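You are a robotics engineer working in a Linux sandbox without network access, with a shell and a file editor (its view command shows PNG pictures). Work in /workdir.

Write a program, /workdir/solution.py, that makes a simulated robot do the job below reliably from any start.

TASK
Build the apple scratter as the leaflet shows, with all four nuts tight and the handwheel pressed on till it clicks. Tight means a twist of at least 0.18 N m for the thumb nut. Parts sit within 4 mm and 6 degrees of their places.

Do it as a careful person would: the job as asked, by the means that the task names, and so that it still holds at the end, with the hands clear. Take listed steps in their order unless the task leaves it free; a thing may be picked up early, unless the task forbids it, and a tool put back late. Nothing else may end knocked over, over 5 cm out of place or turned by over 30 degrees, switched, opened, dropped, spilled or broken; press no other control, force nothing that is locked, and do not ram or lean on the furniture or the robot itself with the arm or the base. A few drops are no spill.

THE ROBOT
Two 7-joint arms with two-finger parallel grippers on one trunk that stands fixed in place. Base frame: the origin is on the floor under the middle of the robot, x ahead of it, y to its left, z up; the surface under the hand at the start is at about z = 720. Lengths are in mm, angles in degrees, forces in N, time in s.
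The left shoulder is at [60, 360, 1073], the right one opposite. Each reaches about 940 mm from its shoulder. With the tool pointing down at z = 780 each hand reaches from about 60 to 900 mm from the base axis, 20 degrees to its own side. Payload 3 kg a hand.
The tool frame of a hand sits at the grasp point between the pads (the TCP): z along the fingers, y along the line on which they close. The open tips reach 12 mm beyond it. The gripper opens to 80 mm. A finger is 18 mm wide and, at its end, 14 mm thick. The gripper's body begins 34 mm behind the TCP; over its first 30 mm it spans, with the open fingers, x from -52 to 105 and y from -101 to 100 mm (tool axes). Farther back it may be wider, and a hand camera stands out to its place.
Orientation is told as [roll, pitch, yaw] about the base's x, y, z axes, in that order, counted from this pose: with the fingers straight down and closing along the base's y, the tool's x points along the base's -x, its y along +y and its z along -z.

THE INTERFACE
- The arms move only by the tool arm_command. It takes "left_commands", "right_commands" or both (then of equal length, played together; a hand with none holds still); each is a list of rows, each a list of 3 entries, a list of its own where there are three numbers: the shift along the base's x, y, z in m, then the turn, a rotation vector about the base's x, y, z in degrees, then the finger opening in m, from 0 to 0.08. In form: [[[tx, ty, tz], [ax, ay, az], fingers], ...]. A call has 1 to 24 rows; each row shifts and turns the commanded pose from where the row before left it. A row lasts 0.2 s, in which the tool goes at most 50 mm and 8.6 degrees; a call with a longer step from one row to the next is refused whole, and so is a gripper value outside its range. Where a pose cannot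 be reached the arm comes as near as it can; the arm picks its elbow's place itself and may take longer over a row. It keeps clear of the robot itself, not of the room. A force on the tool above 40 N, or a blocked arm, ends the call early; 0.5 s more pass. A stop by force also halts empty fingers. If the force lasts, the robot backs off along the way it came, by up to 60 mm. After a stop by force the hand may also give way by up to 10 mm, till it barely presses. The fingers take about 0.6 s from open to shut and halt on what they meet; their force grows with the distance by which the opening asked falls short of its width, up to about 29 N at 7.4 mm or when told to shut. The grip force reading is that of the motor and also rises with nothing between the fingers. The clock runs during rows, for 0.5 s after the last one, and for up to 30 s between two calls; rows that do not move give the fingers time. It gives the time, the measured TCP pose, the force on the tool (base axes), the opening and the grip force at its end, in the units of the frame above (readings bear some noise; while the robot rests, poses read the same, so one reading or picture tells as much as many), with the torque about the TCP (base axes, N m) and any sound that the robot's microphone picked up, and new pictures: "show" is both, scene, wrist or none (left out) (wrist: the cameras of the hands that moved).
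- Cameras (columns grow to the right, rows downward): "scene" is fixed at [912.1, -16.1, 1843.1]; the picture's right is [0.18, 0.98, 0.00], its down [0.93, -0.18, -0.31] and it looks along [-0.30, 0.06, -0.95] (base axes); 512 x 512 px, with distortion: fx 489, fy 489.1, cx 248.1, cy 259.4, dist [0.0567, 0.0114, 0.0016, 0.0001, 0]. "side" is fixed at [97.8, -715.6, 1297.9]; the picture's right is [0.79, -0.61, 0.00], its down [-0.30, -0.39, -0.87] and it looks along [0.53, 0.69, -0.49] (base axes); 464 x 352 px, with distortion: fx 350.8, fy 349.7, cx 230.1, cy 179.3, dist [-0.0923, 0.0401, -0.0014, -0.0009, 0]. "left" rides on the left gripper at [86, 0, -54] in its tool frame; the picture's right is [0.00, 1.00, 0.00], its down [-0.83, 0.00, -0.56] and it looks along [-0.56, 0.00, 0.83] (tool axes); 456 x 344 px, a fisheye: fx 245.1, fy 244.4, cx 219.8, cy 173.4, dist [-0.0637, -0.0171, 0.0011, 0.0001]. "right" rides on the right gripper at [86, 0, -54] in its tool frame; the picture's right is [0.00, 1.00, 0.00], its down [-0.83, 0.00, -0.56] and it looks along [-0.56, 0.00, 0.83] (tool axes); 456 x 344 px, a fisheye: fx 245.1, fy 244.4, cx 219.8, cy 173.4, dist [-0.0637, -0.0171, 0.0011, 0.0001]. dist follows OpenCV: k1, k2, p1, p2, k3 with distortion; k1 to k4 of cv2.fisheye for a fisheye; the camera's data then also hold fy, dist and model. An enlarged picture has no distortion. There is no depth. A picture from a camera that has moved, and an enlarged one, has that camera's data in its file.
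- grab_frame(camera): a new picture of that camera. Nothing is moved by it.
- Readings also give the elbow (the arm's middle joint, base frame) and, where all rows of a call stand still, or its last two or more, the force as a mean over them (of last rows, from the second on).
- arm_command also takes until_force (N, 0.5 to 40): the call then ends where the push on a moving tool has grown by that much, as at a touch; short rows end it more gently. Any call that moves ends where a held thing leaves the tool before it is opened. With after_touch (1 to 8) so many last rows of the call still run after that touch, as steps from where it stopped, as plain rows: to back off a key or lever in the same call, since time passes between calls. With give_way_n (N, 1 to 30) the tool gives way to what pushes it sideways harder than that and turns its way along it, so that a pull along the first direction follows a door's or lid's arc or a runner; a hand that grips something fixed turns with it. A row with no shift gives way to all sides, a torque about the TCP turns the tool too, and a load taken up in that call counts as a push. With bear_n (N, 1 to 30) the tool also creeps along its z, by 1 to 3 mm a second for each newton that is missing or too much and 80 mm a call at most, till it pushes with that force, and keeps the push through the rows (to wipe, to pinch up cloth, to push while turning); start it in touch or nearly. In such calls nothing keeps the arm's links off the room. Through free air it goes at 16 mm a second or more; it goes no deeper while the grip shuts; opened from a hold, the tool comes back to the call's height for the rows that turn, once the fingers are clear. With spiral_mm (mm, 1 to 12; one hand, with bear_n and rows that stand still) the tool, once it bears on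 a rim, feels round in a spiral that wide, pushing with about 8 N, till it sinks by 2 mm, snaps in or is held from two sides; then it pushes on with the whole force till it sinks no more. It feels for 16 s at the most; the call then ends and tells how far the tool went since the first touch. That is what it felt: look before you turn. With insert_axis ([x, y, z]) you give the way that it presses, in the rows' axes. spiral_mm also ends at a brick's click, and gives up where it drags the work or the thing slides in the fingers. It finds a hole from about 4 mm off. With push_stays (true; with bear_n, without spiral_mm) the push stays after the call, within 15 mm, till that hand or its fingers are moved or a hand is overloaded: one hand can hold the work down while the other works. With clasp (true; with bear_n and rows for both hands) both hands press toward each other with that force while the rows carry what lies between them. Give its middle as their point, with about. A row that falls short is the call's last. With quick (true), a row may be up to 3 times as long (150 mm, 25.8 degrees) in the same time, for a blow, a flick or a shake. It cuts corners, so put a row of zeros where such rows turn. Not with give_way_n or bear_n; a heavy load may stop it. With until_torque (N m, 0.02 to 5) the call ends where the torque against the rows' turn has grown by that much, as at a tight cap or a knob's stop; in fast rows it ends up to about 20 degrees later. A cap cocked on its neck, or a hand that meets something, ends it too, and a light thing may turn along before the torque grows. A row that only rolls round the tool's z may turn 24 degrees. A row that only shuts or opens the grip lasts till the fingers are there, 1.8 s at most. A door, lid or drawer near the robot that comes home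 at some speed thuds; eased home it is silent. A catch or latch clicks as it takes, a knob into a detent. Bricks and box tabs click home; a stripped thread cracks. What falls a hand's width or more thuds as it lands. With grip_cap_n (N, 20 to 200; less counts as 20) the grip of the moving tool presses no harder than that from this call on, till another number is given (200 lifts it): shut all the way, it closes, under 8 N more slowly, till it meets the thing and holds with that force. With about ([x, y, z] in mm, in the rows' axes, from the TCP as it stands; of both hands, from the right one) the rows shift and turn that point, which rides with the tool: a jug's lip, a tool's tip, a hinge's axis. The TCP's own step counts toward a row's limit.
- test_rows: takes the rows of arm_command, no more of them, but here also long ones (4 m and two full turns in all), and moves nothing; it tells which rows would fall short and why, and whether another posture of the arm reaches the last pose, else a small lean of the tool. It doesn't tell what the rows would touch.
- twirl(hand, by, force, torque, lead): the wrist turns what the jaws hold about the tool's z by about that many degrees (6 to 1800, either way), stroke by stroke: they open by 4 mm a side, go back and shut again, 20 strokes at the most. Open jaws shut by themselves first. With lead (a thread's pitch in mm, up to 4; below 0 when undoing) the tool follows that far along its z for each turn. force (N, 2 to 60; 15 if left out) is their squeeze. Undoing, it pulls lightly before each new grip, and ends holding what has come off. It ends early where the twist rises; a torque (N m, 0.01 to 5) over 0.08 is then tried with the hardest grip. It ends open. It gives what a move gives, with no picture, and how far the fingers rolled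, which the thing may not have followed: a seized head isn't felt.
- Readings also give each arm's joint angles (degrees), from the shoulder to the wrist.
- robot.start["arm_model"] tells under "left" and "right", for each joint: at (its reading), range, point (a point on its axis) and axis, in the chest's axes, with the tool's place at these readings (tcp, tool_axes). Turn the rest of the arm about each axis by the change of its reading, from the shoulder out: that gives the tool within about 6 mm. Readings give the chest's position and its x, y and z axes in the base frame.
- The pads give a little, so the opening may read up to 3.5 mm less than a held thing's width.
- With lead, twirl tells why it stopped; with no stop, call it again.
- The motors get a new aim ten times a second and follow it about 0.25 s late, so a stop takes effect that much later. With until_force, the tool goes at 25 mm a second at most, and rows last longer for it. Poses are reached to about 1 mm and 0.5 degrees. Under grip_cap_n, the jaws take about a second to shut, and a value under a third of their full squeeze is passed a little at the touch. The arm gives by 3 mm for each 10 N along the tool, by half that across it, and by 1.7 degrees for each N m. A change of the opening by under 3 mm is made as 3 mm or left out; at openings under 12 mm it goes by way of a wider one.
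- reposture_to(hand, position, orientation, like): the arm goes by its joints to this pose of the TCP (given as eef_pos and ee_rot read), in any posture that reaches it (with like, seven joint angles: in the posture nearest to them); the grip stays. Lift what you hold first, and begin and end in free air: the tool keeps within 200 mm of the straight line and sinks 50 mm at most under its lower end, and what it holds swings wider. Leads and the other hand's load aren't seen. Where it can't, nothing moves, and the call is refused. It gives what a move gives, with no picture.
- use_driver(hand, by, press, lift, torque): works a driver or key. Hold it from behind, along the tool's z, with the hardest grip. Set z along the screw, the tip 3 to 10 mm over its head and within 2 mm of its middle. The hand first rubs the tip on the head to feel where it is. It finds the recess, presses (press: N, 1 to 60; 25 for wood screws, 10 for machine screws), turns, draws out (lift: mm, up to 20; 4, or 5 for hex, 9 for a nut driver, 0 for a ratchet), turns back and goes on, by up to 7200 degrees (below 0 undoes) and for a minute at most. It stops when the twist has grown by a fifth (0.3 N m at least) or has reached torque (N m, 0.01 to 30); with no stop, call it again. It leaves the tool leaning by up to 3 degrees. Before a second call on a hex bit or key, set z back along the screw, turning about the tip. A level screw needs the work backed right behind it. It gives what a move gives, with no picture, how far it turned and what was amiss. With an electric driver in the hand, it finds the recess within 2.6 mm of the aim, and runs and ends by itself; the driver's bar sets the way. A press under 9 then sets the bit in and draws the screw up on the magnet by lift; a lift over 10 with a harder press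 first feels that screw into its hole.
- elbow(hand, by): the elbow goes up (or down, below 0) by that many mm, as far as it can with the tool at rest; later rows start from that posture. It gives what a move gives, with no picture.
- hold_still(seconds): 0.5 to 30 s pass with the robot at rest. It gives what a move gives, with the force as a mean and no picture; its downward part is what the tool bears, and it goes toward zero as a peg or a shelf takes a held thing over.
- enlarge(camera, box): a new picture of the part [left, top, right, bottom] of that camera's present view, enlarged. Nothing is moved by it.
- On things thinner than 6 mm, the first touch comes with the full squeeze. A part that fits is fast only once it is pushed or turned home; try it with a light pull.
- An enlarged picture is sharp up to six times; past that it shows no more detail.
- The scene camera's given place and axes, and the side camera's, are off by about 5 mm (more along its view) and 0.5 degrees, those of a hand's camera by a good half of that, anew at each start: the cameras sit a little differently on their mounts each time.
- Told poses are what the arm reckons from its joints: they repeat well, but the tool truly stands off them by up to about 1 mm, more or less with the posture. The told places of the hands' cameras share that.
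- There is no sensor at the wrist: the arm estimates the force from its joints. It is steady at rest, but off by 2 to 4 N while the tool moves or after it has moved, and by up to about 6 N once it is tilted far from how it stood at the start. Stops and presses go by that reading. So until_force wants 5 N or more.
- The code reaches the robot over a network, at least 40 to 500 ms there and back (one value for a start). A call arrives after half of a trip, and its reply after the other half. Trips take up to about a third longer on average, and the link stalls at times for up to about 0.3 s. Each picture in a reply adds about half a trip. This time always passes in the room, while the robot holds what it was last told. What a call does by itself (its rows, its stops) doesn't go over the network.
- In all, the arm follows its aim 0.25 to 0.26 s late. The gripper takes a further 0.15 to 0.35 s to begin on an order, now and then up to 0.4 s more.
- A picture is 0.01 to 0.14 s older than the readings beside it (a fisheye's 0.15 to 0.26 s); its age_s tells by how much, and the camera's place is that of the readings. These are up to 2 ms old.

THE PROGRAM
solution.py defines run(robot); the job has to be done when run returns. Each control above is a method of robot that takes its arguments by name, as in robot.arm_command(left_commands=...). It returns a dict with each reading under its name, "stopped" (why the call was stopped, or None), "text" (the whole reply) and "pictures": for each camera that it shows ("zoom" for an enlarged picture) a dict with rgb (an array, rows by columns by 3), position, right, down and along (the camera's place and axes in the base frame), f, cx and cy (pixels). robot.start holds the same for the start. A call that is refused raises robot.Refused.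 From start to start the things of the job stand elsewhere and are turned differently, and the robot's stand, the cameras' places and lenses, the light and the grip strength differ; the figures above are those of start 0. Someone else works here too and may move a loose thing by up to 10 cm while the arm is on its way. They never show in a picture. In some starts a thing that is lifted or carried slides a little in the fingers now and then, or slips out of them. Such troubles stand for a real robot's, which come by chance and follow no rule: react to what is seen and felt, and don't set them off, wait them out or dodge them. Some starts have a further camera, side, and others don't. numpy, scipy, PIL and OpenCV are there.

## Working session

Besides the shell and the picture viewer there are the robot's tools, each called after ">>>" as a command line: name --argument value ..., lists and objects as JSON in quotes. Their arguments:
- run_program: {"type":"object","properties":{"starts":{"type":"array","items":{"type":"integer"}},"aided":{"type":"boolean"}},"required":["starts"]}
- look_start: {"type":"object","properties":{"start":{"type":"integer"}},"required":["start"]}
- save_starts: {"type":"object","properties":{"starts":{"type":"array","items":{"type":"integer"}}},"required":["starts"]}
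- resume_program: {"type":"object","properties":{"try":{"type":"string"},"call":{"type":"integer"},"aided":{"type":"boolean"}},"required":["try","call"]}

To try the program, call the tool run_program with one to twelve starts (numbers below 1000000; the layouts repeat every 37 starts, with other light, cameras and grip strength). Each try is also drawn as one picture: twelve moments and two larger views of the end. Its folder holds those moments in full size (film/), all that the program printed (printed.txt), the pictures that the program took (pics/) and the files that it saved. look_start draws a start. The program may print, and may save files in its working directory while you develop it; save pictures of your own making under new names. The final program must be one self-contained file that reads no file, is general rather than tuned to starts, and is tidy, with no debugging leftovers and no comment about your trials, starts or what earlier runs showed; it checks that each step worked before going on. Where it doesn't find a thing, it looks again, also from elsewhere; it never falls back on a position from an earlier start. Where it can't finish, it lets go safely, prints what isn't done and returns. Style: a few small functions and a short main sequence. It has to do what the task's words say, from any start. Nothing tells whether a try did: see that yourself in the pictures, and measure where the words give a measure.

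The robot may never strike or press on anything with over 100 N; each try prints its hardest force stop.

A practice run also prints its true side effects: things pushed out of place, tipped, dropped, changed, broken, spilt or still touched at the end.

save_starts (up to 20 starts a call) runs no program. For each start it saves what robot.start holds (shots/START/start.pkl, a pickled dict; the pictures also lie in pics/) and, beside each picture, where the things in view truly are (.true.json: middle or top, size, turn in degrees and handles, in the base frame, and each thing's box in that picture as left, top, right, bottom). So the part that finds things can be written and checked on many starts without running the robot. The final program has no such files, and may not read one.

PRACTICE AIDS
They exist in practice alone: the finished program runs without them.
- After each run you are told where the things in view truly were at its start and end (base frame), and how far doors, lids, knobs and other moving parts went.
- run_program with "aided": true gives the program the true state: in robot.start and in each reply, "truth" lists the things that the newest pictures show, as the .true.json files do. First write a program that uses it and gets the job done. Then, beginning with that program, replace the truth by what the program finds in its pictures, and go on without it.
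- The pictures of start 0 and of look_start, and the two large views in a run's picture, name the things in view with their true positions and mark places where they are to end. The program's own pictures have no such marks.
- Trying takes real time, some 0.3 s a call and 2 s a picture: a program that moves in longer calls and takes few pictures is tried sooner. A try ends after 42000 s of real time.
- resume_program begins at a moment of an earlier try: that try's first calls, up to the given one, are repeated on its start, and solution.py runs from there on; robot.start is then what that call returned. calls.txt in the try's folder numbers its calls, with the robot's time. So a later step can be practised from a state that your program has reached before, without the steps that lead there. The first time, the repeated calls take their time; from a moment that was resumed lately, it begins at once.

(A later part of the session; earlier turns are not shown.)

```bash
cd /workdir && sed -n 267,440p runs/028_start26/log.txt | grep -v "feel gap" | cut -c1-170 | uniq | head -130; cat /tmp/s2.py
```

```text
[1080 2506s] FIT hopper right score 7.5 from (692.6 -376.2 719.4 | -0.0 -0.0 13.8) tool (692.6 -376.2 769.4 | -0.0 -0.0 13.8) open 80 l0 o0 c0 t0 to (684.8 -38.2 860.5 | 
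[1088 2530s]    #156 aim [-0.7  -0.07 -1.17 -0.01 -0.02  0.23] m=0.79/0.20
[1092 2538s]    #157 sight [ 0.11  0.64 -0.56 -0.   -0.    0.06] m=0.74/0.51
[1107 2568s]    #160 aim [ 0.18  0.62  0.04 -0.   -0.   -0.02] m=0.70/0.05 [-0.42 -0.07 -0.05  0.01 -0.08 -0.  ] m=0.71/0.47
[1111 2577s]    #161 aim [ 0.11  0.13 -0.02 -0.    0.    0.  ] m=0.74/0.06 [ 0.3   0.01 -0.04 -0.01  0.05  0.01] m=0.72/0.47
[1113 2580s]    #162 aim [ 0.    0.1  -0.05 -0.    0.01 -0.08] m=0.76/0.05 [ 0.09  0.02 -0.05 -0.01  0.02 -0.03] m=0.71/0.47
[1118 2592s]       arm_command in ['carry_out', 'insert'] STOP stopped in row 5 (right hand): the force on the tool changed by as much as was asked; the commanded pose no
[1119 2592s]       off seat [ 0.13  0.38 18.28 -0.11  0.14  0.07] F [-2.4, -0.4, -1.0]
[1126 2604s]    #165 aim [ 0.04  0.03  0.07 -0.   -0.01  0.05] m=0.74/0.06 [-0.12 -0.01  0.32  0.01 -0.01  0.07] m=0.71/0.47
[1131 2615s]    #166 aim [-0.04 -0.22  0.02 -0.   -0.    0.  ] m=0.73/0.05 [-0.2   0.21 -0.31 -0.02 -0.04  0.01] m=0.72/0.47
[1136 2627s]       arm_command in ['carry_out', 'insert'] STOP stopped in row 5 (right hand): the force on the tool changed by as much as was asked; the commanded pose no
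[1137 2627s]       off seat [ 0.35  0.43 17.76 -0.26  0.13  0.05] F [-1.6, 1.5, -1.7]
[1141 2632s]    #169 aim [-0.06 -0.01  0.1  -0.   -0.01  0.06] m=0.74/0.06 [ 0.    0.05 -0.26  0.   -0.05  0.  ] m=0.72/0.47
[1146 2643s]    #170 aim [ 0.24  0.33  0.06 -0.   -0.01  0.  ] m=0.75/0.06 [ 0.22 -0.27  0.42  0.02  0.03 -0.03] m=0.72/0.47
[1150 2653s]       arm_command in ['carry_out', 'insert'] STOP stopped in row 5 (right hand): the force on the tool changed by as much as was asked; the commanded pose no
[1151 2653s]       off seat [ 1.09  0.64 18.54  0.2  -0.07  0.09] F [-1.9, 0.8, -2.9]
[1156 2660s]    #173 aim [-0.16 -0.    0.06 -0.   -0.   -0.01] m=0.73/0.06 [ 0.04  0.06 -0.14 -0.02 -0.05  0.03] m=0.73/0.47
[1157 2660s]    #174 aim [-0.09 -0.01  0.02 -0.   -0.    0.  ] m=0.73/0.06 [-0.08  0.    0.   -0.   -0.    0.01] m=0.72/0.47
[1159 2666s]       arm_command in ['carry_out', 'insert'] STOP stopped in row 6 (right hand): the force on the tool changed by as much as was asked; the commanded pose no
[1160 2666s]       off seat [-0.35  0.17 18.29 -0.18  0.13  0.03] F [-0.8, 1.5, -2.5]
[1165 2674s]    #177 aim [ 0.   -0.04 -0.08 -0.    0.01 -0.11] m=0.74/0.06 [ 0.2   0.07  0.06 -0.    0.07  0.04] m=0.72/0.47
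[1167 2677s]    #178 aim [ 0.05 -0.15  0.01 -0.    0.    0.04] m=0.74/0.06 [-0.02  0.07  0.04  0.   -0.05 -0.02] m=0.72/0.47
[1170 2684s]       arm_command in ['carry_out', 'insert'] STOP stopped in row 6 (right hand): the force on the tool changed by as much as was asked; the commanded pose no
[1171 2684s]       off seat [-0.05  0.51 18.13 -0.05  0.06  0.02] F [-0.2, 0.8, -0.6]
[1175 2690s]    #181 aim [-0.08  0.25  0.03 -0.   -0.01  0.07] m=0.74/0.06 [-0.41 -0.02 -0.06  0.01 -0.05  0.02] m=0.72/0.47
[1176 2690s]    #182 aim [-0.02 -0.12  0.03 -0.   -0.    0.  ] m=0.74/0.06 [-0.03  0.   -0.09  0.01  0.02  0.  ] m=0.72/0.47
[1178 2695s]       arm_command in ['carry_out', 'insert'] STOP stopped in row 6 (right hand): the force on the tool changed by as much as was asked; the commanded pose no
[1179 2695s]       off seat [-0.19 -1.16 18.94 -0.05  0.12 -0.03] F [-1.9, 1.2, -1.2]
[1181 2697s] TROUBLE in carry_out the hopper does not go in
[1190 2721s]       arm_command in ['lay_down'] STOP stopped in row 8 (right hand): the force on the tool changed by as much as was asked; the commanded pose now lies on t
[1193 2725s]    #186 sight [ 0.36 -0.21 -0.33 -0.   -0.   -0.08] m=0.77/0.51
[1220 2769s]    #187 survey [-0.29 -0.4   0.17  0.   -0.    0.12] m=0.68/1.67
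[1220 2769s] FOUND [] built 10 base (685.2 -38.9 719.0 | 0.0 0.0 -91.1) wheel(941,-371,144) nut(522,25,-0) nut(884,-80,-143) nut(485,321,180) nut(640,-201,45) hopper(693,
[1220 2769s] FIT hopper right score 7.5 from (693.0 -375.8 718.5 | -0.0 -0.0 13.8) tool (693.0 -375.8 768.5 | -0.0 -0.0 13.8) open 80 l0 o0 c0 t0 to (685.2 -38.9 861.0 | 
[1224 2786s]    #188 aim [-1.27 -0.26 -1.48 -0.01 -0.02 -0.14] m=0.79/0.20
[1228 2793s]    #189 sight [ 0.17  0.22  0.02 -0.   -0.    0.03] m=0.76/0.51
[1235 2809s] SLIP hopper 8 (761.3 -289.3 744.4 | -0.1 -0.1 35.9)
[1236 2811s] TROUBLE in carry_out harness slip
[1259 2861s]    #191 survey [0.65 0.69 0.27 0.   0.   0.1 ] m=0.70/1.13
[1259 2861s] GUESSES hopper 0.56(770,-273,0,0) 0.42(800,-282,0,0) 0.42(758,-228,0,0) 0.39(743,-291,0,0) 0.37(779,-306,0,0) 0.36(827,-297,0,0) 0.40(686,-38,141,0)
[1272 2889s] BEST hopper (771.2 -271.7 734.6 | 1.6 10.2 38.4) m=0.73/1.71
[1272 2889s] FOUND [] built 10 base (685.6 -38.3 718.8 | 0.0 0.0 -91.1) wheel(941,-371,144) nut(522,25,-0) nut(884,-80,-143) nut(485,321,180) nut(640,-201,45) hopper(771,
[1272 2889s] DRAG wheel right score 4.7 from (940.5 -370.9 719.7 | -0.0 0.0 144.0) tool (906.6 -411.2 748.1 | 0.0 42.0 -150.0) to (830.9 -480.5 719.7 | -0.0 0.0 144.0)
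[1280 2925s]    #192 sight [ 2.05  1.22 -0.81 -0.   -0.    0.54] m=0.74/0.55
[1282 2932s]       arm_command in ['drag'] STOP stopped in row 11 (right hand): the force on the tool changed by as much as was asked; the commanded pose now lies on the 
[1283 2938s]       BEAR [827.8, -500.5, 746.5] [8.6, 6.2, 23.6]
[1284 2940s]       BEAR [812.9, -516.1, 746.5] [0.4, 0.2, 24.9]
[1287 2944s]    #193 sight [ 3.46  2.83 -0.02 -0.   -0.    4.7 ] m=0.24/0.50
[1287 2944s] TROUBLE in drag the wheel is not where it was
[1312 2993s]    #194 survey [ 0.36 -0.4   0.23  0.   -0.    0.02] m=0.66/1.71
[1312 2993s] GUESSES wheel 0.69(845,-471,0,0) 0.32(803,-504,0,0) 0.31(863,-519,0,0) 0.31(896,-471,0,0) 0.30(860,-423,0,0) 0.25(800,-444,0,0)
[1325 3019s] BEST wheel (844.4 -471.5 720.3 | -0.0 0.0 145.5) m=0.73/1.91
[1325 3019s] FOUND [] built 10 base (685.2 -38.6 719.0 | 0.0 0.0 -91.1) nut(522,25,-0) nut(884,-80,-143) nut(485,321,180) nut(640,-201,45) hopper(771,-272,38) wheel(844,-
[1325 3019s] FIT hopper right score 10.2 from (771.2 -271.7 734.6 | 1.6 10.2 38.4) tool (779.0 -267.3 783.8 | 1.6 10.2 38.4) open 80 l0 o0 c0 t0 to (685.2 -38.6 861.0 | 0
[1329 3032s]    #195 aim [-0.96 -0.32 -1.61 -0.01 -0.02 -0.1 ] m=0.78/0.19
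[1333 3039s]    #196 sight [-0.89  0.36 -0.15  0.    0.   -0.1 ] m=0.72/0.59
[1339 3053s] TROUBLE in pick the right hand falls short
[1365 3100s]    #197 survey [-0.57  0.17 -0.   -0.   -0.    0.12] m=0.71/0.66
[1365 3100s] GUESSES hopper 0.70(773,-273,0,0) 0.49(794,-249,0,0) 0.50(803,-282,0,0) 0.47(764,-240,0,0) 0.42(749,-294,0,0) 0.42(818,-309,0,0) 0.40(685,-39,140,0)
[1376 3122s] BEST hopper (769.6 -268.9 734.0 | 1.5 10.3 37.7) m=0.75/1.70
[1376 3122s] FOUND [] built 10 base (685.1 -38.6 718.5 | 0.0 0.0 -91.1) nut(522,25,-0) nut(884,-80,-143) nut(485,321,180) nut(640,-201,45) wheel(844,-471,146) hopper(770,
[1376 3122s] FIT hopper right score 7.4 from (769.6 -268.9 734.0 | 1.5 10.3 37.7) tool (777.4 -264.5 783.1 | 1.5 10.3 37.7) open 80 l0 o0 c0 t0 to (685.1 -38.6 860.5 | 0.
[1379 3133s]    #198 aim [-1.07 -0.07 -1.06 -0.01 -0.02 -0.11] m=0.79/0.19
[1383 3140s]    #199 sight [-1.    0.58  0.05  0.    0.   -0.1 ] m=0.72/0.59
[1389 3154s] TROUBLE in pick the right hand falls short
[1414 3196s]    #200 survey [-0.09  0.06  0.46  0.   -0.    0.11] m=0.67/1.67
[1414 3196s] GUESSES hopper 0.68(773,-267,0,0) 0.51(806,-273,0,0) 0.50(776,-231,0,0) 0.46(749,-246,0,0) 0.46(791,-300,0,0) 0.44(758,-294,0,0) 0.40(685,-39,141,0)
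[1427 3221s] BEST hopper (767.3 -261.7 720.2 | 0.0 0.0 35.2) m=0.46/1.69
[1427 3221s] FOUND [] built 10 base (685.0 -38.9 719.0 | 0.0 0.0 -91.1) nut(522,25,-0) nut(884,-80,-143) nut(485,321,180) nut(640,-201,45) wheel(844,-471,146) hopper(767,
[1427 3221s] FIT hopper right score 8.9 from (767.3 -261.7 720.2 | 0.0 0.0 35.2) tool (767.3 -261.7 770.2 | 0.0 0.0 35.2) open 80 l0 o0 c0 t0 to (685.0 -38.9 861.0 | 0.0 
[1430 3232s]    #201 aim [-1.37 -0.2  -1.66 -0.01 -0.02 -0.13] m=0.78/0.20
[1434 3239s]    #202 sight [ 2.67  2.62  0.09 -0.   -0.   -0.21] m=0.31/0.54
[1434 3239s] TROUBLE in pick the hopper is not where it was
[1460 3294s]    #203 survey [0.74 0.71 0.25 0.   0.   0.08] m=0.70/1.13
[1460 3294s] GUESSES hopper 0.57(764,-267,0,0) 0.41(794,-276,0,0) 0.42(752,-222,0,0) 0.38(737,-282,0,0) 0.37(779,-303,0,0) 0.37(821,-291,0,0) 0.40(686,-38,141,0)
[1475 3324s] BEST hopper (766.7 -265.5 733.8 | 1.2 10.5 37.1) m=0.75/1.70
[1475 3324s] FOUND [] built 10 base (685.6 -38.3 718.8 | 0.0 0.0 -91.1) nut(522,25,-0) nut(884,-80,-143) nut(485,321,180) nut(640,-201,45) wheel(844,-471,146) hopper(767,
[1475 3324s] FIT hopper right score 3.4 from (766.7 -265.5 733.8 | 1.2 10.5 37.1) tool (774.6 -260.9 783.0 | 1.2 10.5 37.1) open 80 l0 o0 c0 t0 to (685.6 -38.3 860.8 | 0.
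[1478 3335s]    #204 aim [-0.72 -0.89 -1.57 -0.01 -0.02 -0.06] m=0.79/0.20
[1482 3342s]    #205 sight [-0.62  0.42  0.08  0.    0.   -0.08] m=0.73/0.59
[1501 3382s]    #208 aim [-0.01  0.81  0.04 -0.    0.   -0.04] m=0.75/0.06 [-0.4   0.16 -0.15 -0.01 -0.02  0.01] m=0.74/0.47
[1504 3388s]    #209 aim [ 0.3   0.03 -0.03 -0.    0.01 -0.08] m=0.74/0.06 [ 0.38  0.04  0.05 -0.01 -0.   -0.03] m=0.74/0.47
[1505 3388s]    #210 aim [-0.02 -0.01 -0.06 -0.    0.01  0.01] m=0.73/0.06 [ 0.02 -0.   -0.02 -0.01 -0.02 -0.  ] m=0.74/0.47
[1507 3393s]       arm_command in ['carry_out', 'insert'] STOP stopped in row 4 (right hand): the force on the tool changed by as much as was asked; the commanded pose no
[1508 3393s]       off seat [-0.22 -0.35 19.23  0.02  0.06  0.03] F [-0.8, -0.4, -1.6]
[1511 3395s]    #213 aim [-0.08  0.26 -0.02 -0.    0.01  0.04] m=0.73/0.06 [-0.    0.08  0.02 -0.01  0.01  0.  ] m=0.74/0.47
[1512 3395s]    #214 aim [-0.05 -0.06  0.03  0.   -0.    0.07] m=0.73/0.06 [-0.    0.01 -0.    0.    0.   -0.  ] m=0.74/0.47
[1515 3404s]       arm_command in ['carry_out', 'insert'] STOP stopped in row 5 (right hand): the force on the tool changed by as much as was asked; the commanded pose no
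[1516 3404s]       off seat [-0.13 -0.13 18.74 -0.11  0.14  0.17] F [-1.4, 0.2, -0.2]
[1521 3412s]    #217 aim [-0.04  0.03  0.08  0.   -0.    0.02] m=0.73/0.06 [ 0.27 -0.26  0.01  0.02 -0.01  0.03] m=0.73/0.47
[1522 3412s]    #218 aim [ 0.01 -0.02  0.07  0.   -0.    0.01] m=0.74/0.06 [ 0.02 -0.05 -0.03 -0.   -0.02  0.01] m=0.73/0.47
[1525 3420s]       arm_command in ['carry_out', 'insert'] STOP stopped in row 6 (right hand): the force on the tool changed by as much as was asked; the commanded pose no
[1526 3420s]       off seat [ 0.87  0.95 17.94 -0.15 -0.    0.04] F [-2.4, -0.6, 1.3]
[1533 3432s]    #221 aim [-0.22 -0.24 -0.06  0.    0.   -0.  ] m=0.75/0.06 [-0.53  0.29 -0.09 -0.03  0.01  0.04] m=0.73/0.47
[1537 3440s]    #222 aim [ 0.33  0.25 -0.08 -0.    0.01 -0.1 ] m=0.73/0.06 [ 0.58 -0.07 -0.02  0.01  0.05 -0.06] m=0.73/0.47
[1539 3445s]       arm_command in ['carry_out', 'insert'] STOP stopped in row 6 (right hand): the force on the tool changed by as much as was asked; the commanded pose no
[1540 3445s]       off seat [-0.08  0.46 18.31 -0.14 -0.17 -0.04] F [-2.1, -0.7, -1.3]
[1547 3458s]    #225 aim [ 0.04  0.05 -0.   -0.    0.01 -0.02] m=0.74/0.06 [ 0.1  -0.15  0.09  0.01  0.07 -0.04] m=0.73/0.47
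[1548 3458s]    #226 aim [-0.01 -0.06  0.02 -0.    0.    0.04] m=0.74/0.06 [ 0.01 -0.02 -0.1  -0.    0.   -0.01] m=0.73/0.47
[1552 3468s]       arm_command in ['carry_out', 'insert'] STOP stopped in row 5 (right hand): the force on the tool changed by as much as was asked; the commanded pose no
[1553 3468s]       off seat [ 0.07  0.99 18.09  0.1  -0.07  0.02] F [-0.6, 1.5, -2.0]
[1560 3481s]    #229 aim [-0.13 -0.32 -0.03  0.   -0.    0.14] m=0.75/0.06 [ 0.03 -0.1   0.35  0.01 -0.01 -0.03] m=0.73/0.47
[1564 3489s]    #230 aim [ 0.06  0.28  0.05 -0.   -0.   -0.07] m=0.74/0.06 [ 0.   -0.02 -0.25 -0.    0.1   0.01] m=0.73/0.47
[1566 3494s]       arm_command in ['carry_out', 'insert'] STOP stopped in row 6 (right hand): the force on the tool changed by as much as was asked; the commanded pose no
[1567 3494s]       off seat [-0.04 -0.39 19.32 -0.19  0.19  0.29] F [-1.4, 0.7, -1.4]
[1569 3496s] TROUBLE in carry_out the hopper does not go in
[1579 3518s]    #234 sight [ 2.52  6.15  0.12 -0.   -0.   -2.91] m=0.31/0.50
[1579 3518s] TROUBLE in lay_down the hopper is not where it was
[1605 3565s]    #235 survey [ 0.79 -0.4   0.27  0.   -0.    0.11] m=0.66/1.71
[1605 3565s] GUESSES hopper 0.61(773,-261,0,0) 0.40(685,-39,141,0) 0.42(773,-228,0,0) 0.45(806,-270,0,0) 0.38(746,-246,0,0) 0.40(749,-282,0,0) 0.41(782,-291,0,0)
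[1618 3591s] BEST hopper (767.0 -265.4 733.8 | -1.1 -10.4 -143.0) m=0.75/1.70
[1618 3591s] FOUND [] built 10 base (685.3 -38.6 718.8 | 0.0 0.0 -91.1) nut(522,25,-0) nut(884,-80,-143) nut(485,321,180) nut(640,-201,45) wheel(844,-471,146) hopper(767,
[1618 3591s] FIT hopper right score 3.3 from (767.0 -265.4 733.8 | -1.1 -10.4 -143.0) tool (774.8 -260.7 782.9 | 1.1 10.4 37.0) open 80 l0 o0 c0 t0 to (685.3 -38.6 860.8 
[1621 3602s]    #236 aim [-1.1  -0.29 -1.33 -0.01 -0.02 -0.08] m=0.78/0.20
[1625 3610s]    #237 sight [-0.7   0.24  0.01  0.    0.   -0.09] m=0.73/0.59
[1641 3642s]    #240 aim [ 0.18  0.63  0.03 -0.   -0.   -0.03] m=0.75/0.06 [-0.18 -0.26  0.1   0.04  0.06 -0.01] m=0.69/0.49
[1646 3652s]    #241 aim [ 0.2  -0.28 -0.08  0.   -0.    0.11] m=0.76/0.07 [-0.04  0.24  0.   -0.04 -0.05  0.  ] m=0.71/0.49
[1650 3660s]    #242 aim [-0.28  0.32 -0.02  0.   -0.   -0.03] m=0.76/0.07 [ 0.03 -0.18  0.38  0.    0.01 -0.03] m=0.71/0.49
[1652 3665s]       arm_command in ['carry_out', 'insert'] STOP stopped in row 4 (right hand): the force on the tool changed by as much as was asked; the commanded pose no
[1653 3665s]       off seat [ 0.08 -0.03 19.14  0.05 -0.02 -0.06] F [-0.2, 0.7, -2.6]
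[1656 3667s]    #245 aim [ 0.12 -0.03 -0.04  0.   -0.01  0.05] m=0.76/0.07 [ 0.02  0.    0.09 -0.   -0.01  0.01] m=0.71/0.49
[1657 3667s]    #246 aim [ 0.01 -0.06 -0.07  0.   -0.   -0.  ] m=0.77/0.07 [ 0.    0.01  0.01  0.    0.   -0.  ] m=0.71/0.49
[1662 3681s]       arm_command in ['carry_out', 'insert'] STOP stopped in row 5 (right hand): the force on the tool changed by as much as was asked; the commanded pose no
[1663 3681s]       off seat [ 0.87  0.31 18.66  0.03  0.07 -0.18] F [-1.2, -0.7, -0.8]
import re,glob,collections,sys
import numpy as np
np.set_printoptions(suppress=True,precision=2,linewidth=200)
for f in sorted(glob.glob('/workdir/runs/02[5-9]_start*/log.txt')):
    L=open(f).read().split('\n'); cur=None
    for l in L+['[0 0s] STAGE x x']:
        m=re.match(r'\[(\d+) (\d+)s\] +(FIT|STAGE|DRAG|TIGHTEN) (\S+) (\S+)',l)
        if 'FOUND' in l: by=float(re.search(r'base \(.*?(\S+)\)',l)[1])
        if m:
            if cur and cur['out']: print(cur['run'],cur['arm'],'half' if cur['half'] else '    ','n',len(cur['out']),'cum',cur['out'][0][0],'off',cur['out'][0][1],'seen',cur['seen'],'last',cur['last'],cur.get('conf',''))
            cur=dict(run=f.split('/')[-2].replace('_start',':'),arm=m[5][0],cum=np.zeros(6),out=[],half=abs((float(l.split()[-1][:-1])-by+180)%360-180)>90,new=0) if m[3]=='FIT' and m[4]=='hopper' else None
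        elif cur and 'off seat' in l:
            v=np.array(re.findall(r'\[([^\]]*)\]',l)[1].split(),float); cur['last']=v[[0,1,2,5]]
            if cur['new']: cur['out'].append((cur['cum'][[0,1,2,5]].copy(),v[[0,1,5]])); cur['new']=0
        elif cur and ' aim ' in l and l.count('m=')==2: cur['cum']+=np.array(re.findall(r'\[([^\]]*)\]',l)[1].split(),float); cur['new']=1; cur['seen']=re.search(r'm=(\S+)',l)[1]
```

```bash
cd /workdir && python3 /tmp/s1.py 2>&1 | tail -30; grep -h "BEAR\|spiral\|felt" runs/028_start*/log.txt | cut -c1-260 | head -30; grep -h "spiral" runs/028_start3/calls.txt | head -3 | cut -c1-400
```

```text
dish 47 {1: 47} first [ 0.01  0.16  1.3   0.16 -0.12 -0.03] sd [0.32 0.47 0.4  0.31 0.14 0.14]
     []
cheek 91 {1: 82, 3: 1, 2: 7, 'F': 1} first [ -0.01  -0.   137.3    0.03  -0.     0.04] sd [0.42 0.38 0.94 0.15 0.14 0.16]
     ['022:45l@321:3', '028:18r@1524:F']
bush 88 {1: 79, 2: 8, 3: 1} first [-0.22  0.28 22.14  0.58  0.05 -0.02] sd [0.3  0.38 0.75 0.49 0.13 0.15]
     ['026:88r@418:3']
board 79 {1: 78, 2: 1} first [ 0.08  0.22 56.4   0.03 -0.06 -0.07] sd [0.51 0.26 0.46 0.12 0.34 0.13]
     []
drum 36 {1: 31, 2: 3, 4: 2} first [-0.24 -4.86 31.52  0.   -0.05 -0.05] sd [0.63 6.03 1.91 0.14 0.41 0.17]
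     ['025:74l@489:4', '026:88l@611:4']
rail 71 {1: 70, 6: 1} first [-0.25  0.03 37.42  0.13 -0.01  0.07] sd [0.38 0.32 0.6  0.34 0.11 0.12]
     ['028:26r@923:6']
hopper 41 {1: 31, 2: 2, 'F': 7, 6: 1} first [ 0.03  0.03 15.32  0.01  0.03  0.02] sd [0.38 0.34 1.05 0.15 0.18 0.12]
     ['026:85r@659:F', '028:20l@1019:6', '028:26r@1080:F', '028:26r@1475:F', '028:26r@1618:F', '028:26r@1842:F', '028:26r@2039:F', '028:26r@2204:F']
nut 130 {2: 2, 1: 117, 4: 4, 3: 5, 'F': 1, 5: 1} first [-0.04  0.1   8.39  0.    0.01  0.  ] sd [0.36 0.34 1.48 0.12 0.27 0.14]
     ['022:41l@714:4', '022:41l@956:3', '022:43r@832:3', '022:44l@666:4', '022:45l@764:4', '022:45r@934:F', '022:45r@1054:3', '022:48r@647:5', '022:48r@768:3', '022:53l@526:4', '022:53l@688:3']
wheel 26 {1: 26} first [ 0.21  0.06 16.85  0.03 -0.13  0.11] sd [0.3  0.31 0.48 0.12 0.15 0.36]
     []
[1628 3447s]       BEAR [781.8, -497.6, 734.7] [16.4, -19.8, 26.9]
[1629 3448s]       BEAR [773.3, -488.2, 734.8] [-7.3, 0.5, 7.3]
[1673 3543s]       BEAR [794.5, -454.9, 747.1] [0.3, 0.2, 10.4]
[1674 3544s]       BEAR [787.1, -443.4, 746.6] [2.5, -4.3, 9.5]
[1818 3828s]       BEAR [752.7, -57.1, 735.2] [-1.9, 19.7, 22.0]
[1872 3949s]       BEAR [725.8, -60.9, 735.3] [3.2, 23.5, 23.6]
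[706 1583s]       BEAR [425.8, 228.8, 753.8] [-0.5, 3.9, 1.2]
[861 1969s]       BEAR [463.7, 241.1, 754.2] [3.3, 3.7, 5.9]
[902 2091s]       BEAR [317.0, 258.8, 748.3] [2.2, 1.4, 0.9]
[1067 2486s]       BEAR [353.4, 213.2, 755.1] [2.7, 3.1, 5.5]
[629 1299s]       BEAR [559.5, -161.0, 750.0] [0.6, 1.8, 0.9]
[1321 2785s]       BEAR [542.1, -14.6, 900.2] [-3.2, 0.5, 2.9]
[657 1534s]       BEAR [510.5, 125.2, 741.9] [3.2, 0.0, 8.5]
[658 1538s]       BEAR [446.5, 125.5, 741.5] [0.0, 0.2, 8.7]
[892 2108s]       BEAR [538.1, -221.7, 754.7] [3.7, 3.7, 12.0]
[893 2111s]       BEAR [478.3, -237.8, 754.7] [3.3, 2.7, 11.2]
[1283 2938s]       BEAR [827.8, -500.5, 746.5] [8.6, 6.2, 23.6]
[1284 2940s]       BEAR [812.9, -516.1, 746.5] [0.4, 0.2, 24.9]
[429 1001s]       BEAR [360.2, 201.3, 754.4] [1.8, -1.1, 7.1]
[902 1726s]       BEAR [474.7, 277.6, 743.1] [2.3, 3.1, 4.5]
[903 1729s]       BEAR [413.2, 277.4, 743.1] [1.1, 2.2, 5.5]
[1622 3132s]       BEAR [529.4, 64.7, 899.4] [1.0, 0.7, 1.3]
```

```bash
cd /workdir && python3 /tmp/s2.py 2>&1 | cut -c1-170 | tail -32
```

```text
025:74 r half n 1 cum [-0.73  0.45 -0.44 -0.04] off [ 0.16 -0.29  0.01] seen 0.71/0.05 last [ 1.14 -0.42  1.04 -0.07] 
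025:89 r half n 1 cum [-0.39 -0.25  0.21  0.17] off [-0.17  0.08  0.21] seen 0.74/0.06 last [0.73 0.29 0.32 0.45] 
026:76 r half n 1 cum [-0.58 -1.17 -0.55  0.08] off [ 0.22 -0.16 -0.1 ] seen 0.63/0.05 last [ 1.04 -0.68  0.91  0.07] 
026:77 r half n 1 cum [-0.79 -0.25  0.23 -0.15] off [-0.05  0.04 -0.03] seen 0.75/0.05 last [ 1.35 -0.12  0.55  0.07] 
026:78 r half n 1 cum [-0.42 -0.12 -0.57  0.4 ] off [-0.18  0.07 -0.17] seen 0.73/0.06 last [ 0.14  0.51  1.15 -0.07] 
026:79 r half n 1 cum [-0.54  0.37  0.26  0.03] off [-0.09  0.42  0.06] seen 0.77/0.06 last [ 0.91 -0.19  0.41  0.29] 
026:80 r half n 1 cum [-0.23 -0.3  -0.74  0.16] off [-0.24  0.08  0.12] seen 0.76/0.05 last [ 0.63 -0.99  1.02  0.24] 
026:81 r half n 1 cum [-0.48 -0.74 -0.54  0.26] off [-0.47 -0.27  0.07] seen 0.75/0.06 last [ 0.89 -0.74  0.92  0.28] 
026:82 r half n 1 cum [-0.04  0.35 -0.02  0.02] off [-0.14 -0.13 -0.15] seen 0.66/0.05 last [ 1.07  0.05  0.68 -0.02] 
026:83 r half n 1 cum [ 0.56 -0.3  -0.24  0.1 ] off [0.56 0.14 0.  ] seen 0.70/0.06 last [ 1.32 -0.5   0.53 -0.  ] 
026:84 r half n 1 cum [ 0.06  0.5  -0.62  0.12] off [-0.2  -0.11  0.05] seen 0.67/0.05 last [ 0.74 -0.03  0.88  0.16] 
026:85 r      n 6 cum [ 1.97  2.09 -0.16  1.43] off [ 0.44 -0.43 -0.32] seen 0.53/0.04 last [ 0.02 -1.19 20.64  0.04] 
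026:85 r      n 1 cum [-1.36  0.02 -0.03  0.24] off [ 0.18 -0.08 -0.01] seen 0.68/0.04 last [-0.16 -0.38  0.86  0.03] 
026:88 r half n 1 cum [-0.4  -1.12 -0.03  0.24] off [-0.63 -0.18 -0.11] seen 0.66/0.03 last [-1.26 -0.36  0.92 -0.05] 
027:1 r half n 1 cum [ 0.06  0.14 -0.24  0.32] off [-0.37  0.88 -0.25] seen 0.69/0.05 last [ 0.56  0.27  0.85 -0.1 ] 
027:12 r half n 1 cum [-0.37 -0.67 -0.18  0.1 ] off [-0.28 -0.13 -0.03] seen 0.76/0.05 last [ 0.81 -0.44  1.73  0.21] 
027:14 r half n 1 cum [ 0.17 -1.27 -0.48  0.04] off [0.2  0.14 0.05] seen 0.74/0.05 last [ 0.73 -0.38  1.88  0.29] 
027:15 r half n 1 cum [-0.19  0.25 -0.09  0.04] off [ 0.2   0.61 -0.05] seen 0.71/0.05 last [ 1.69  0.39  0.66 -0.21] 
027:2 l      n 1 cum [-0.77  0.81  0.19  0.35] off [ 0.01 -0.09 -0.12] seen 0.75/0.04 last [-0.52  0.18  0.42 -0.23] 
027:22 r half n 1 cum [-0.24 -0.69 -0.42  0.11] off [-0.19 -0.18  0.04] seen 0.67/0.05 last [ 0.79 -0.7   1.07  0.17] 
027:9 r half n 1 cum [ 0.03 -0.11 -0.01 -0.25] off [-0.28  0.32  0.19] seen 0.71/0.05 last [ 0.75 -0.36  0.17  0.11] 
028:11 r      n 1 cum [-0.17  0.58  0.06  0.09] off [ 0.66 -0.44  0.08] seen 0.77/0.05 last [ 0.97 -0.61  0.67  0.46] 
028:13 r half n 1 cum [ 0.03 -0.76 -0.16  0.21] off [-0.18 -0.08 -0.03] seen 0.76/0.05 last [ 1.   -0.41  1.28 -0.07] 
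028:20 l      n 6 cum [ 0.15  0.58 -0.41  0.06] off [ 0.34 -0.59  0.07] seen 0.83/0.05 last [ 0.33 -0.22  1.4  -0.19] 
028:26 r half n 6 cum [ 0.29  0.85 -0.03 -0.1 ] off [0.13 0.38 0.07] seen 0.74/0.06 last [-0.19 -1.16 18.94 -0.03] 
028:26 r half n 6 cum [ 0.27  0.83 -0.05 -0.11] off [-0.22 -0.35  0.03] seen 0.74/0.06 last [-0.04 -0.39 19.32  0.29] 
028:26 r half n 6 cum [ 0.1   0.67 -0.07  0.05] off [ 0.08 -0.03 -0.06] seen 0.74/0.07 last [-0.32 -0.68 19.01  0.33] 
028:26 r half n 6 cum [ 0.24  0.72 -0.23 -0.12] off [ 0.21 -0.13  0.24] seen 0.75/0.06 last [ 0.45 -1.02 19.22  0.06] 
028:26 r half n 6 cum [-0.01  0.63 -0.04  0.01] off [ 0.53  0.33 -0.26] seen 0.75/0.06 last [-0.05 -0.52 18.53 -0.03] 
028:26 r half n 6 cum [ 0.35  0.96  0.11 -0.02] off [-0.38 -0.04  0.02] seen 0.76/0.06 last [ 0.04 -0.72 19.17 -0.23] 
028:5 r half n 1 cum [-0.08 -0.17 -0.    0.28] off [ 0.21 -0.42 -0.07] seen 0.71/0.06 last [ 1.1  -0.56  1.12  0.28] 
028:7 r half n 1 cum [ 0.35 -0.66 -0.37 -0.01] off [0.53 0.74 0.25] seen 0.72/0.05 last [ 0.67 -0.45  0.79  0.16] 
```

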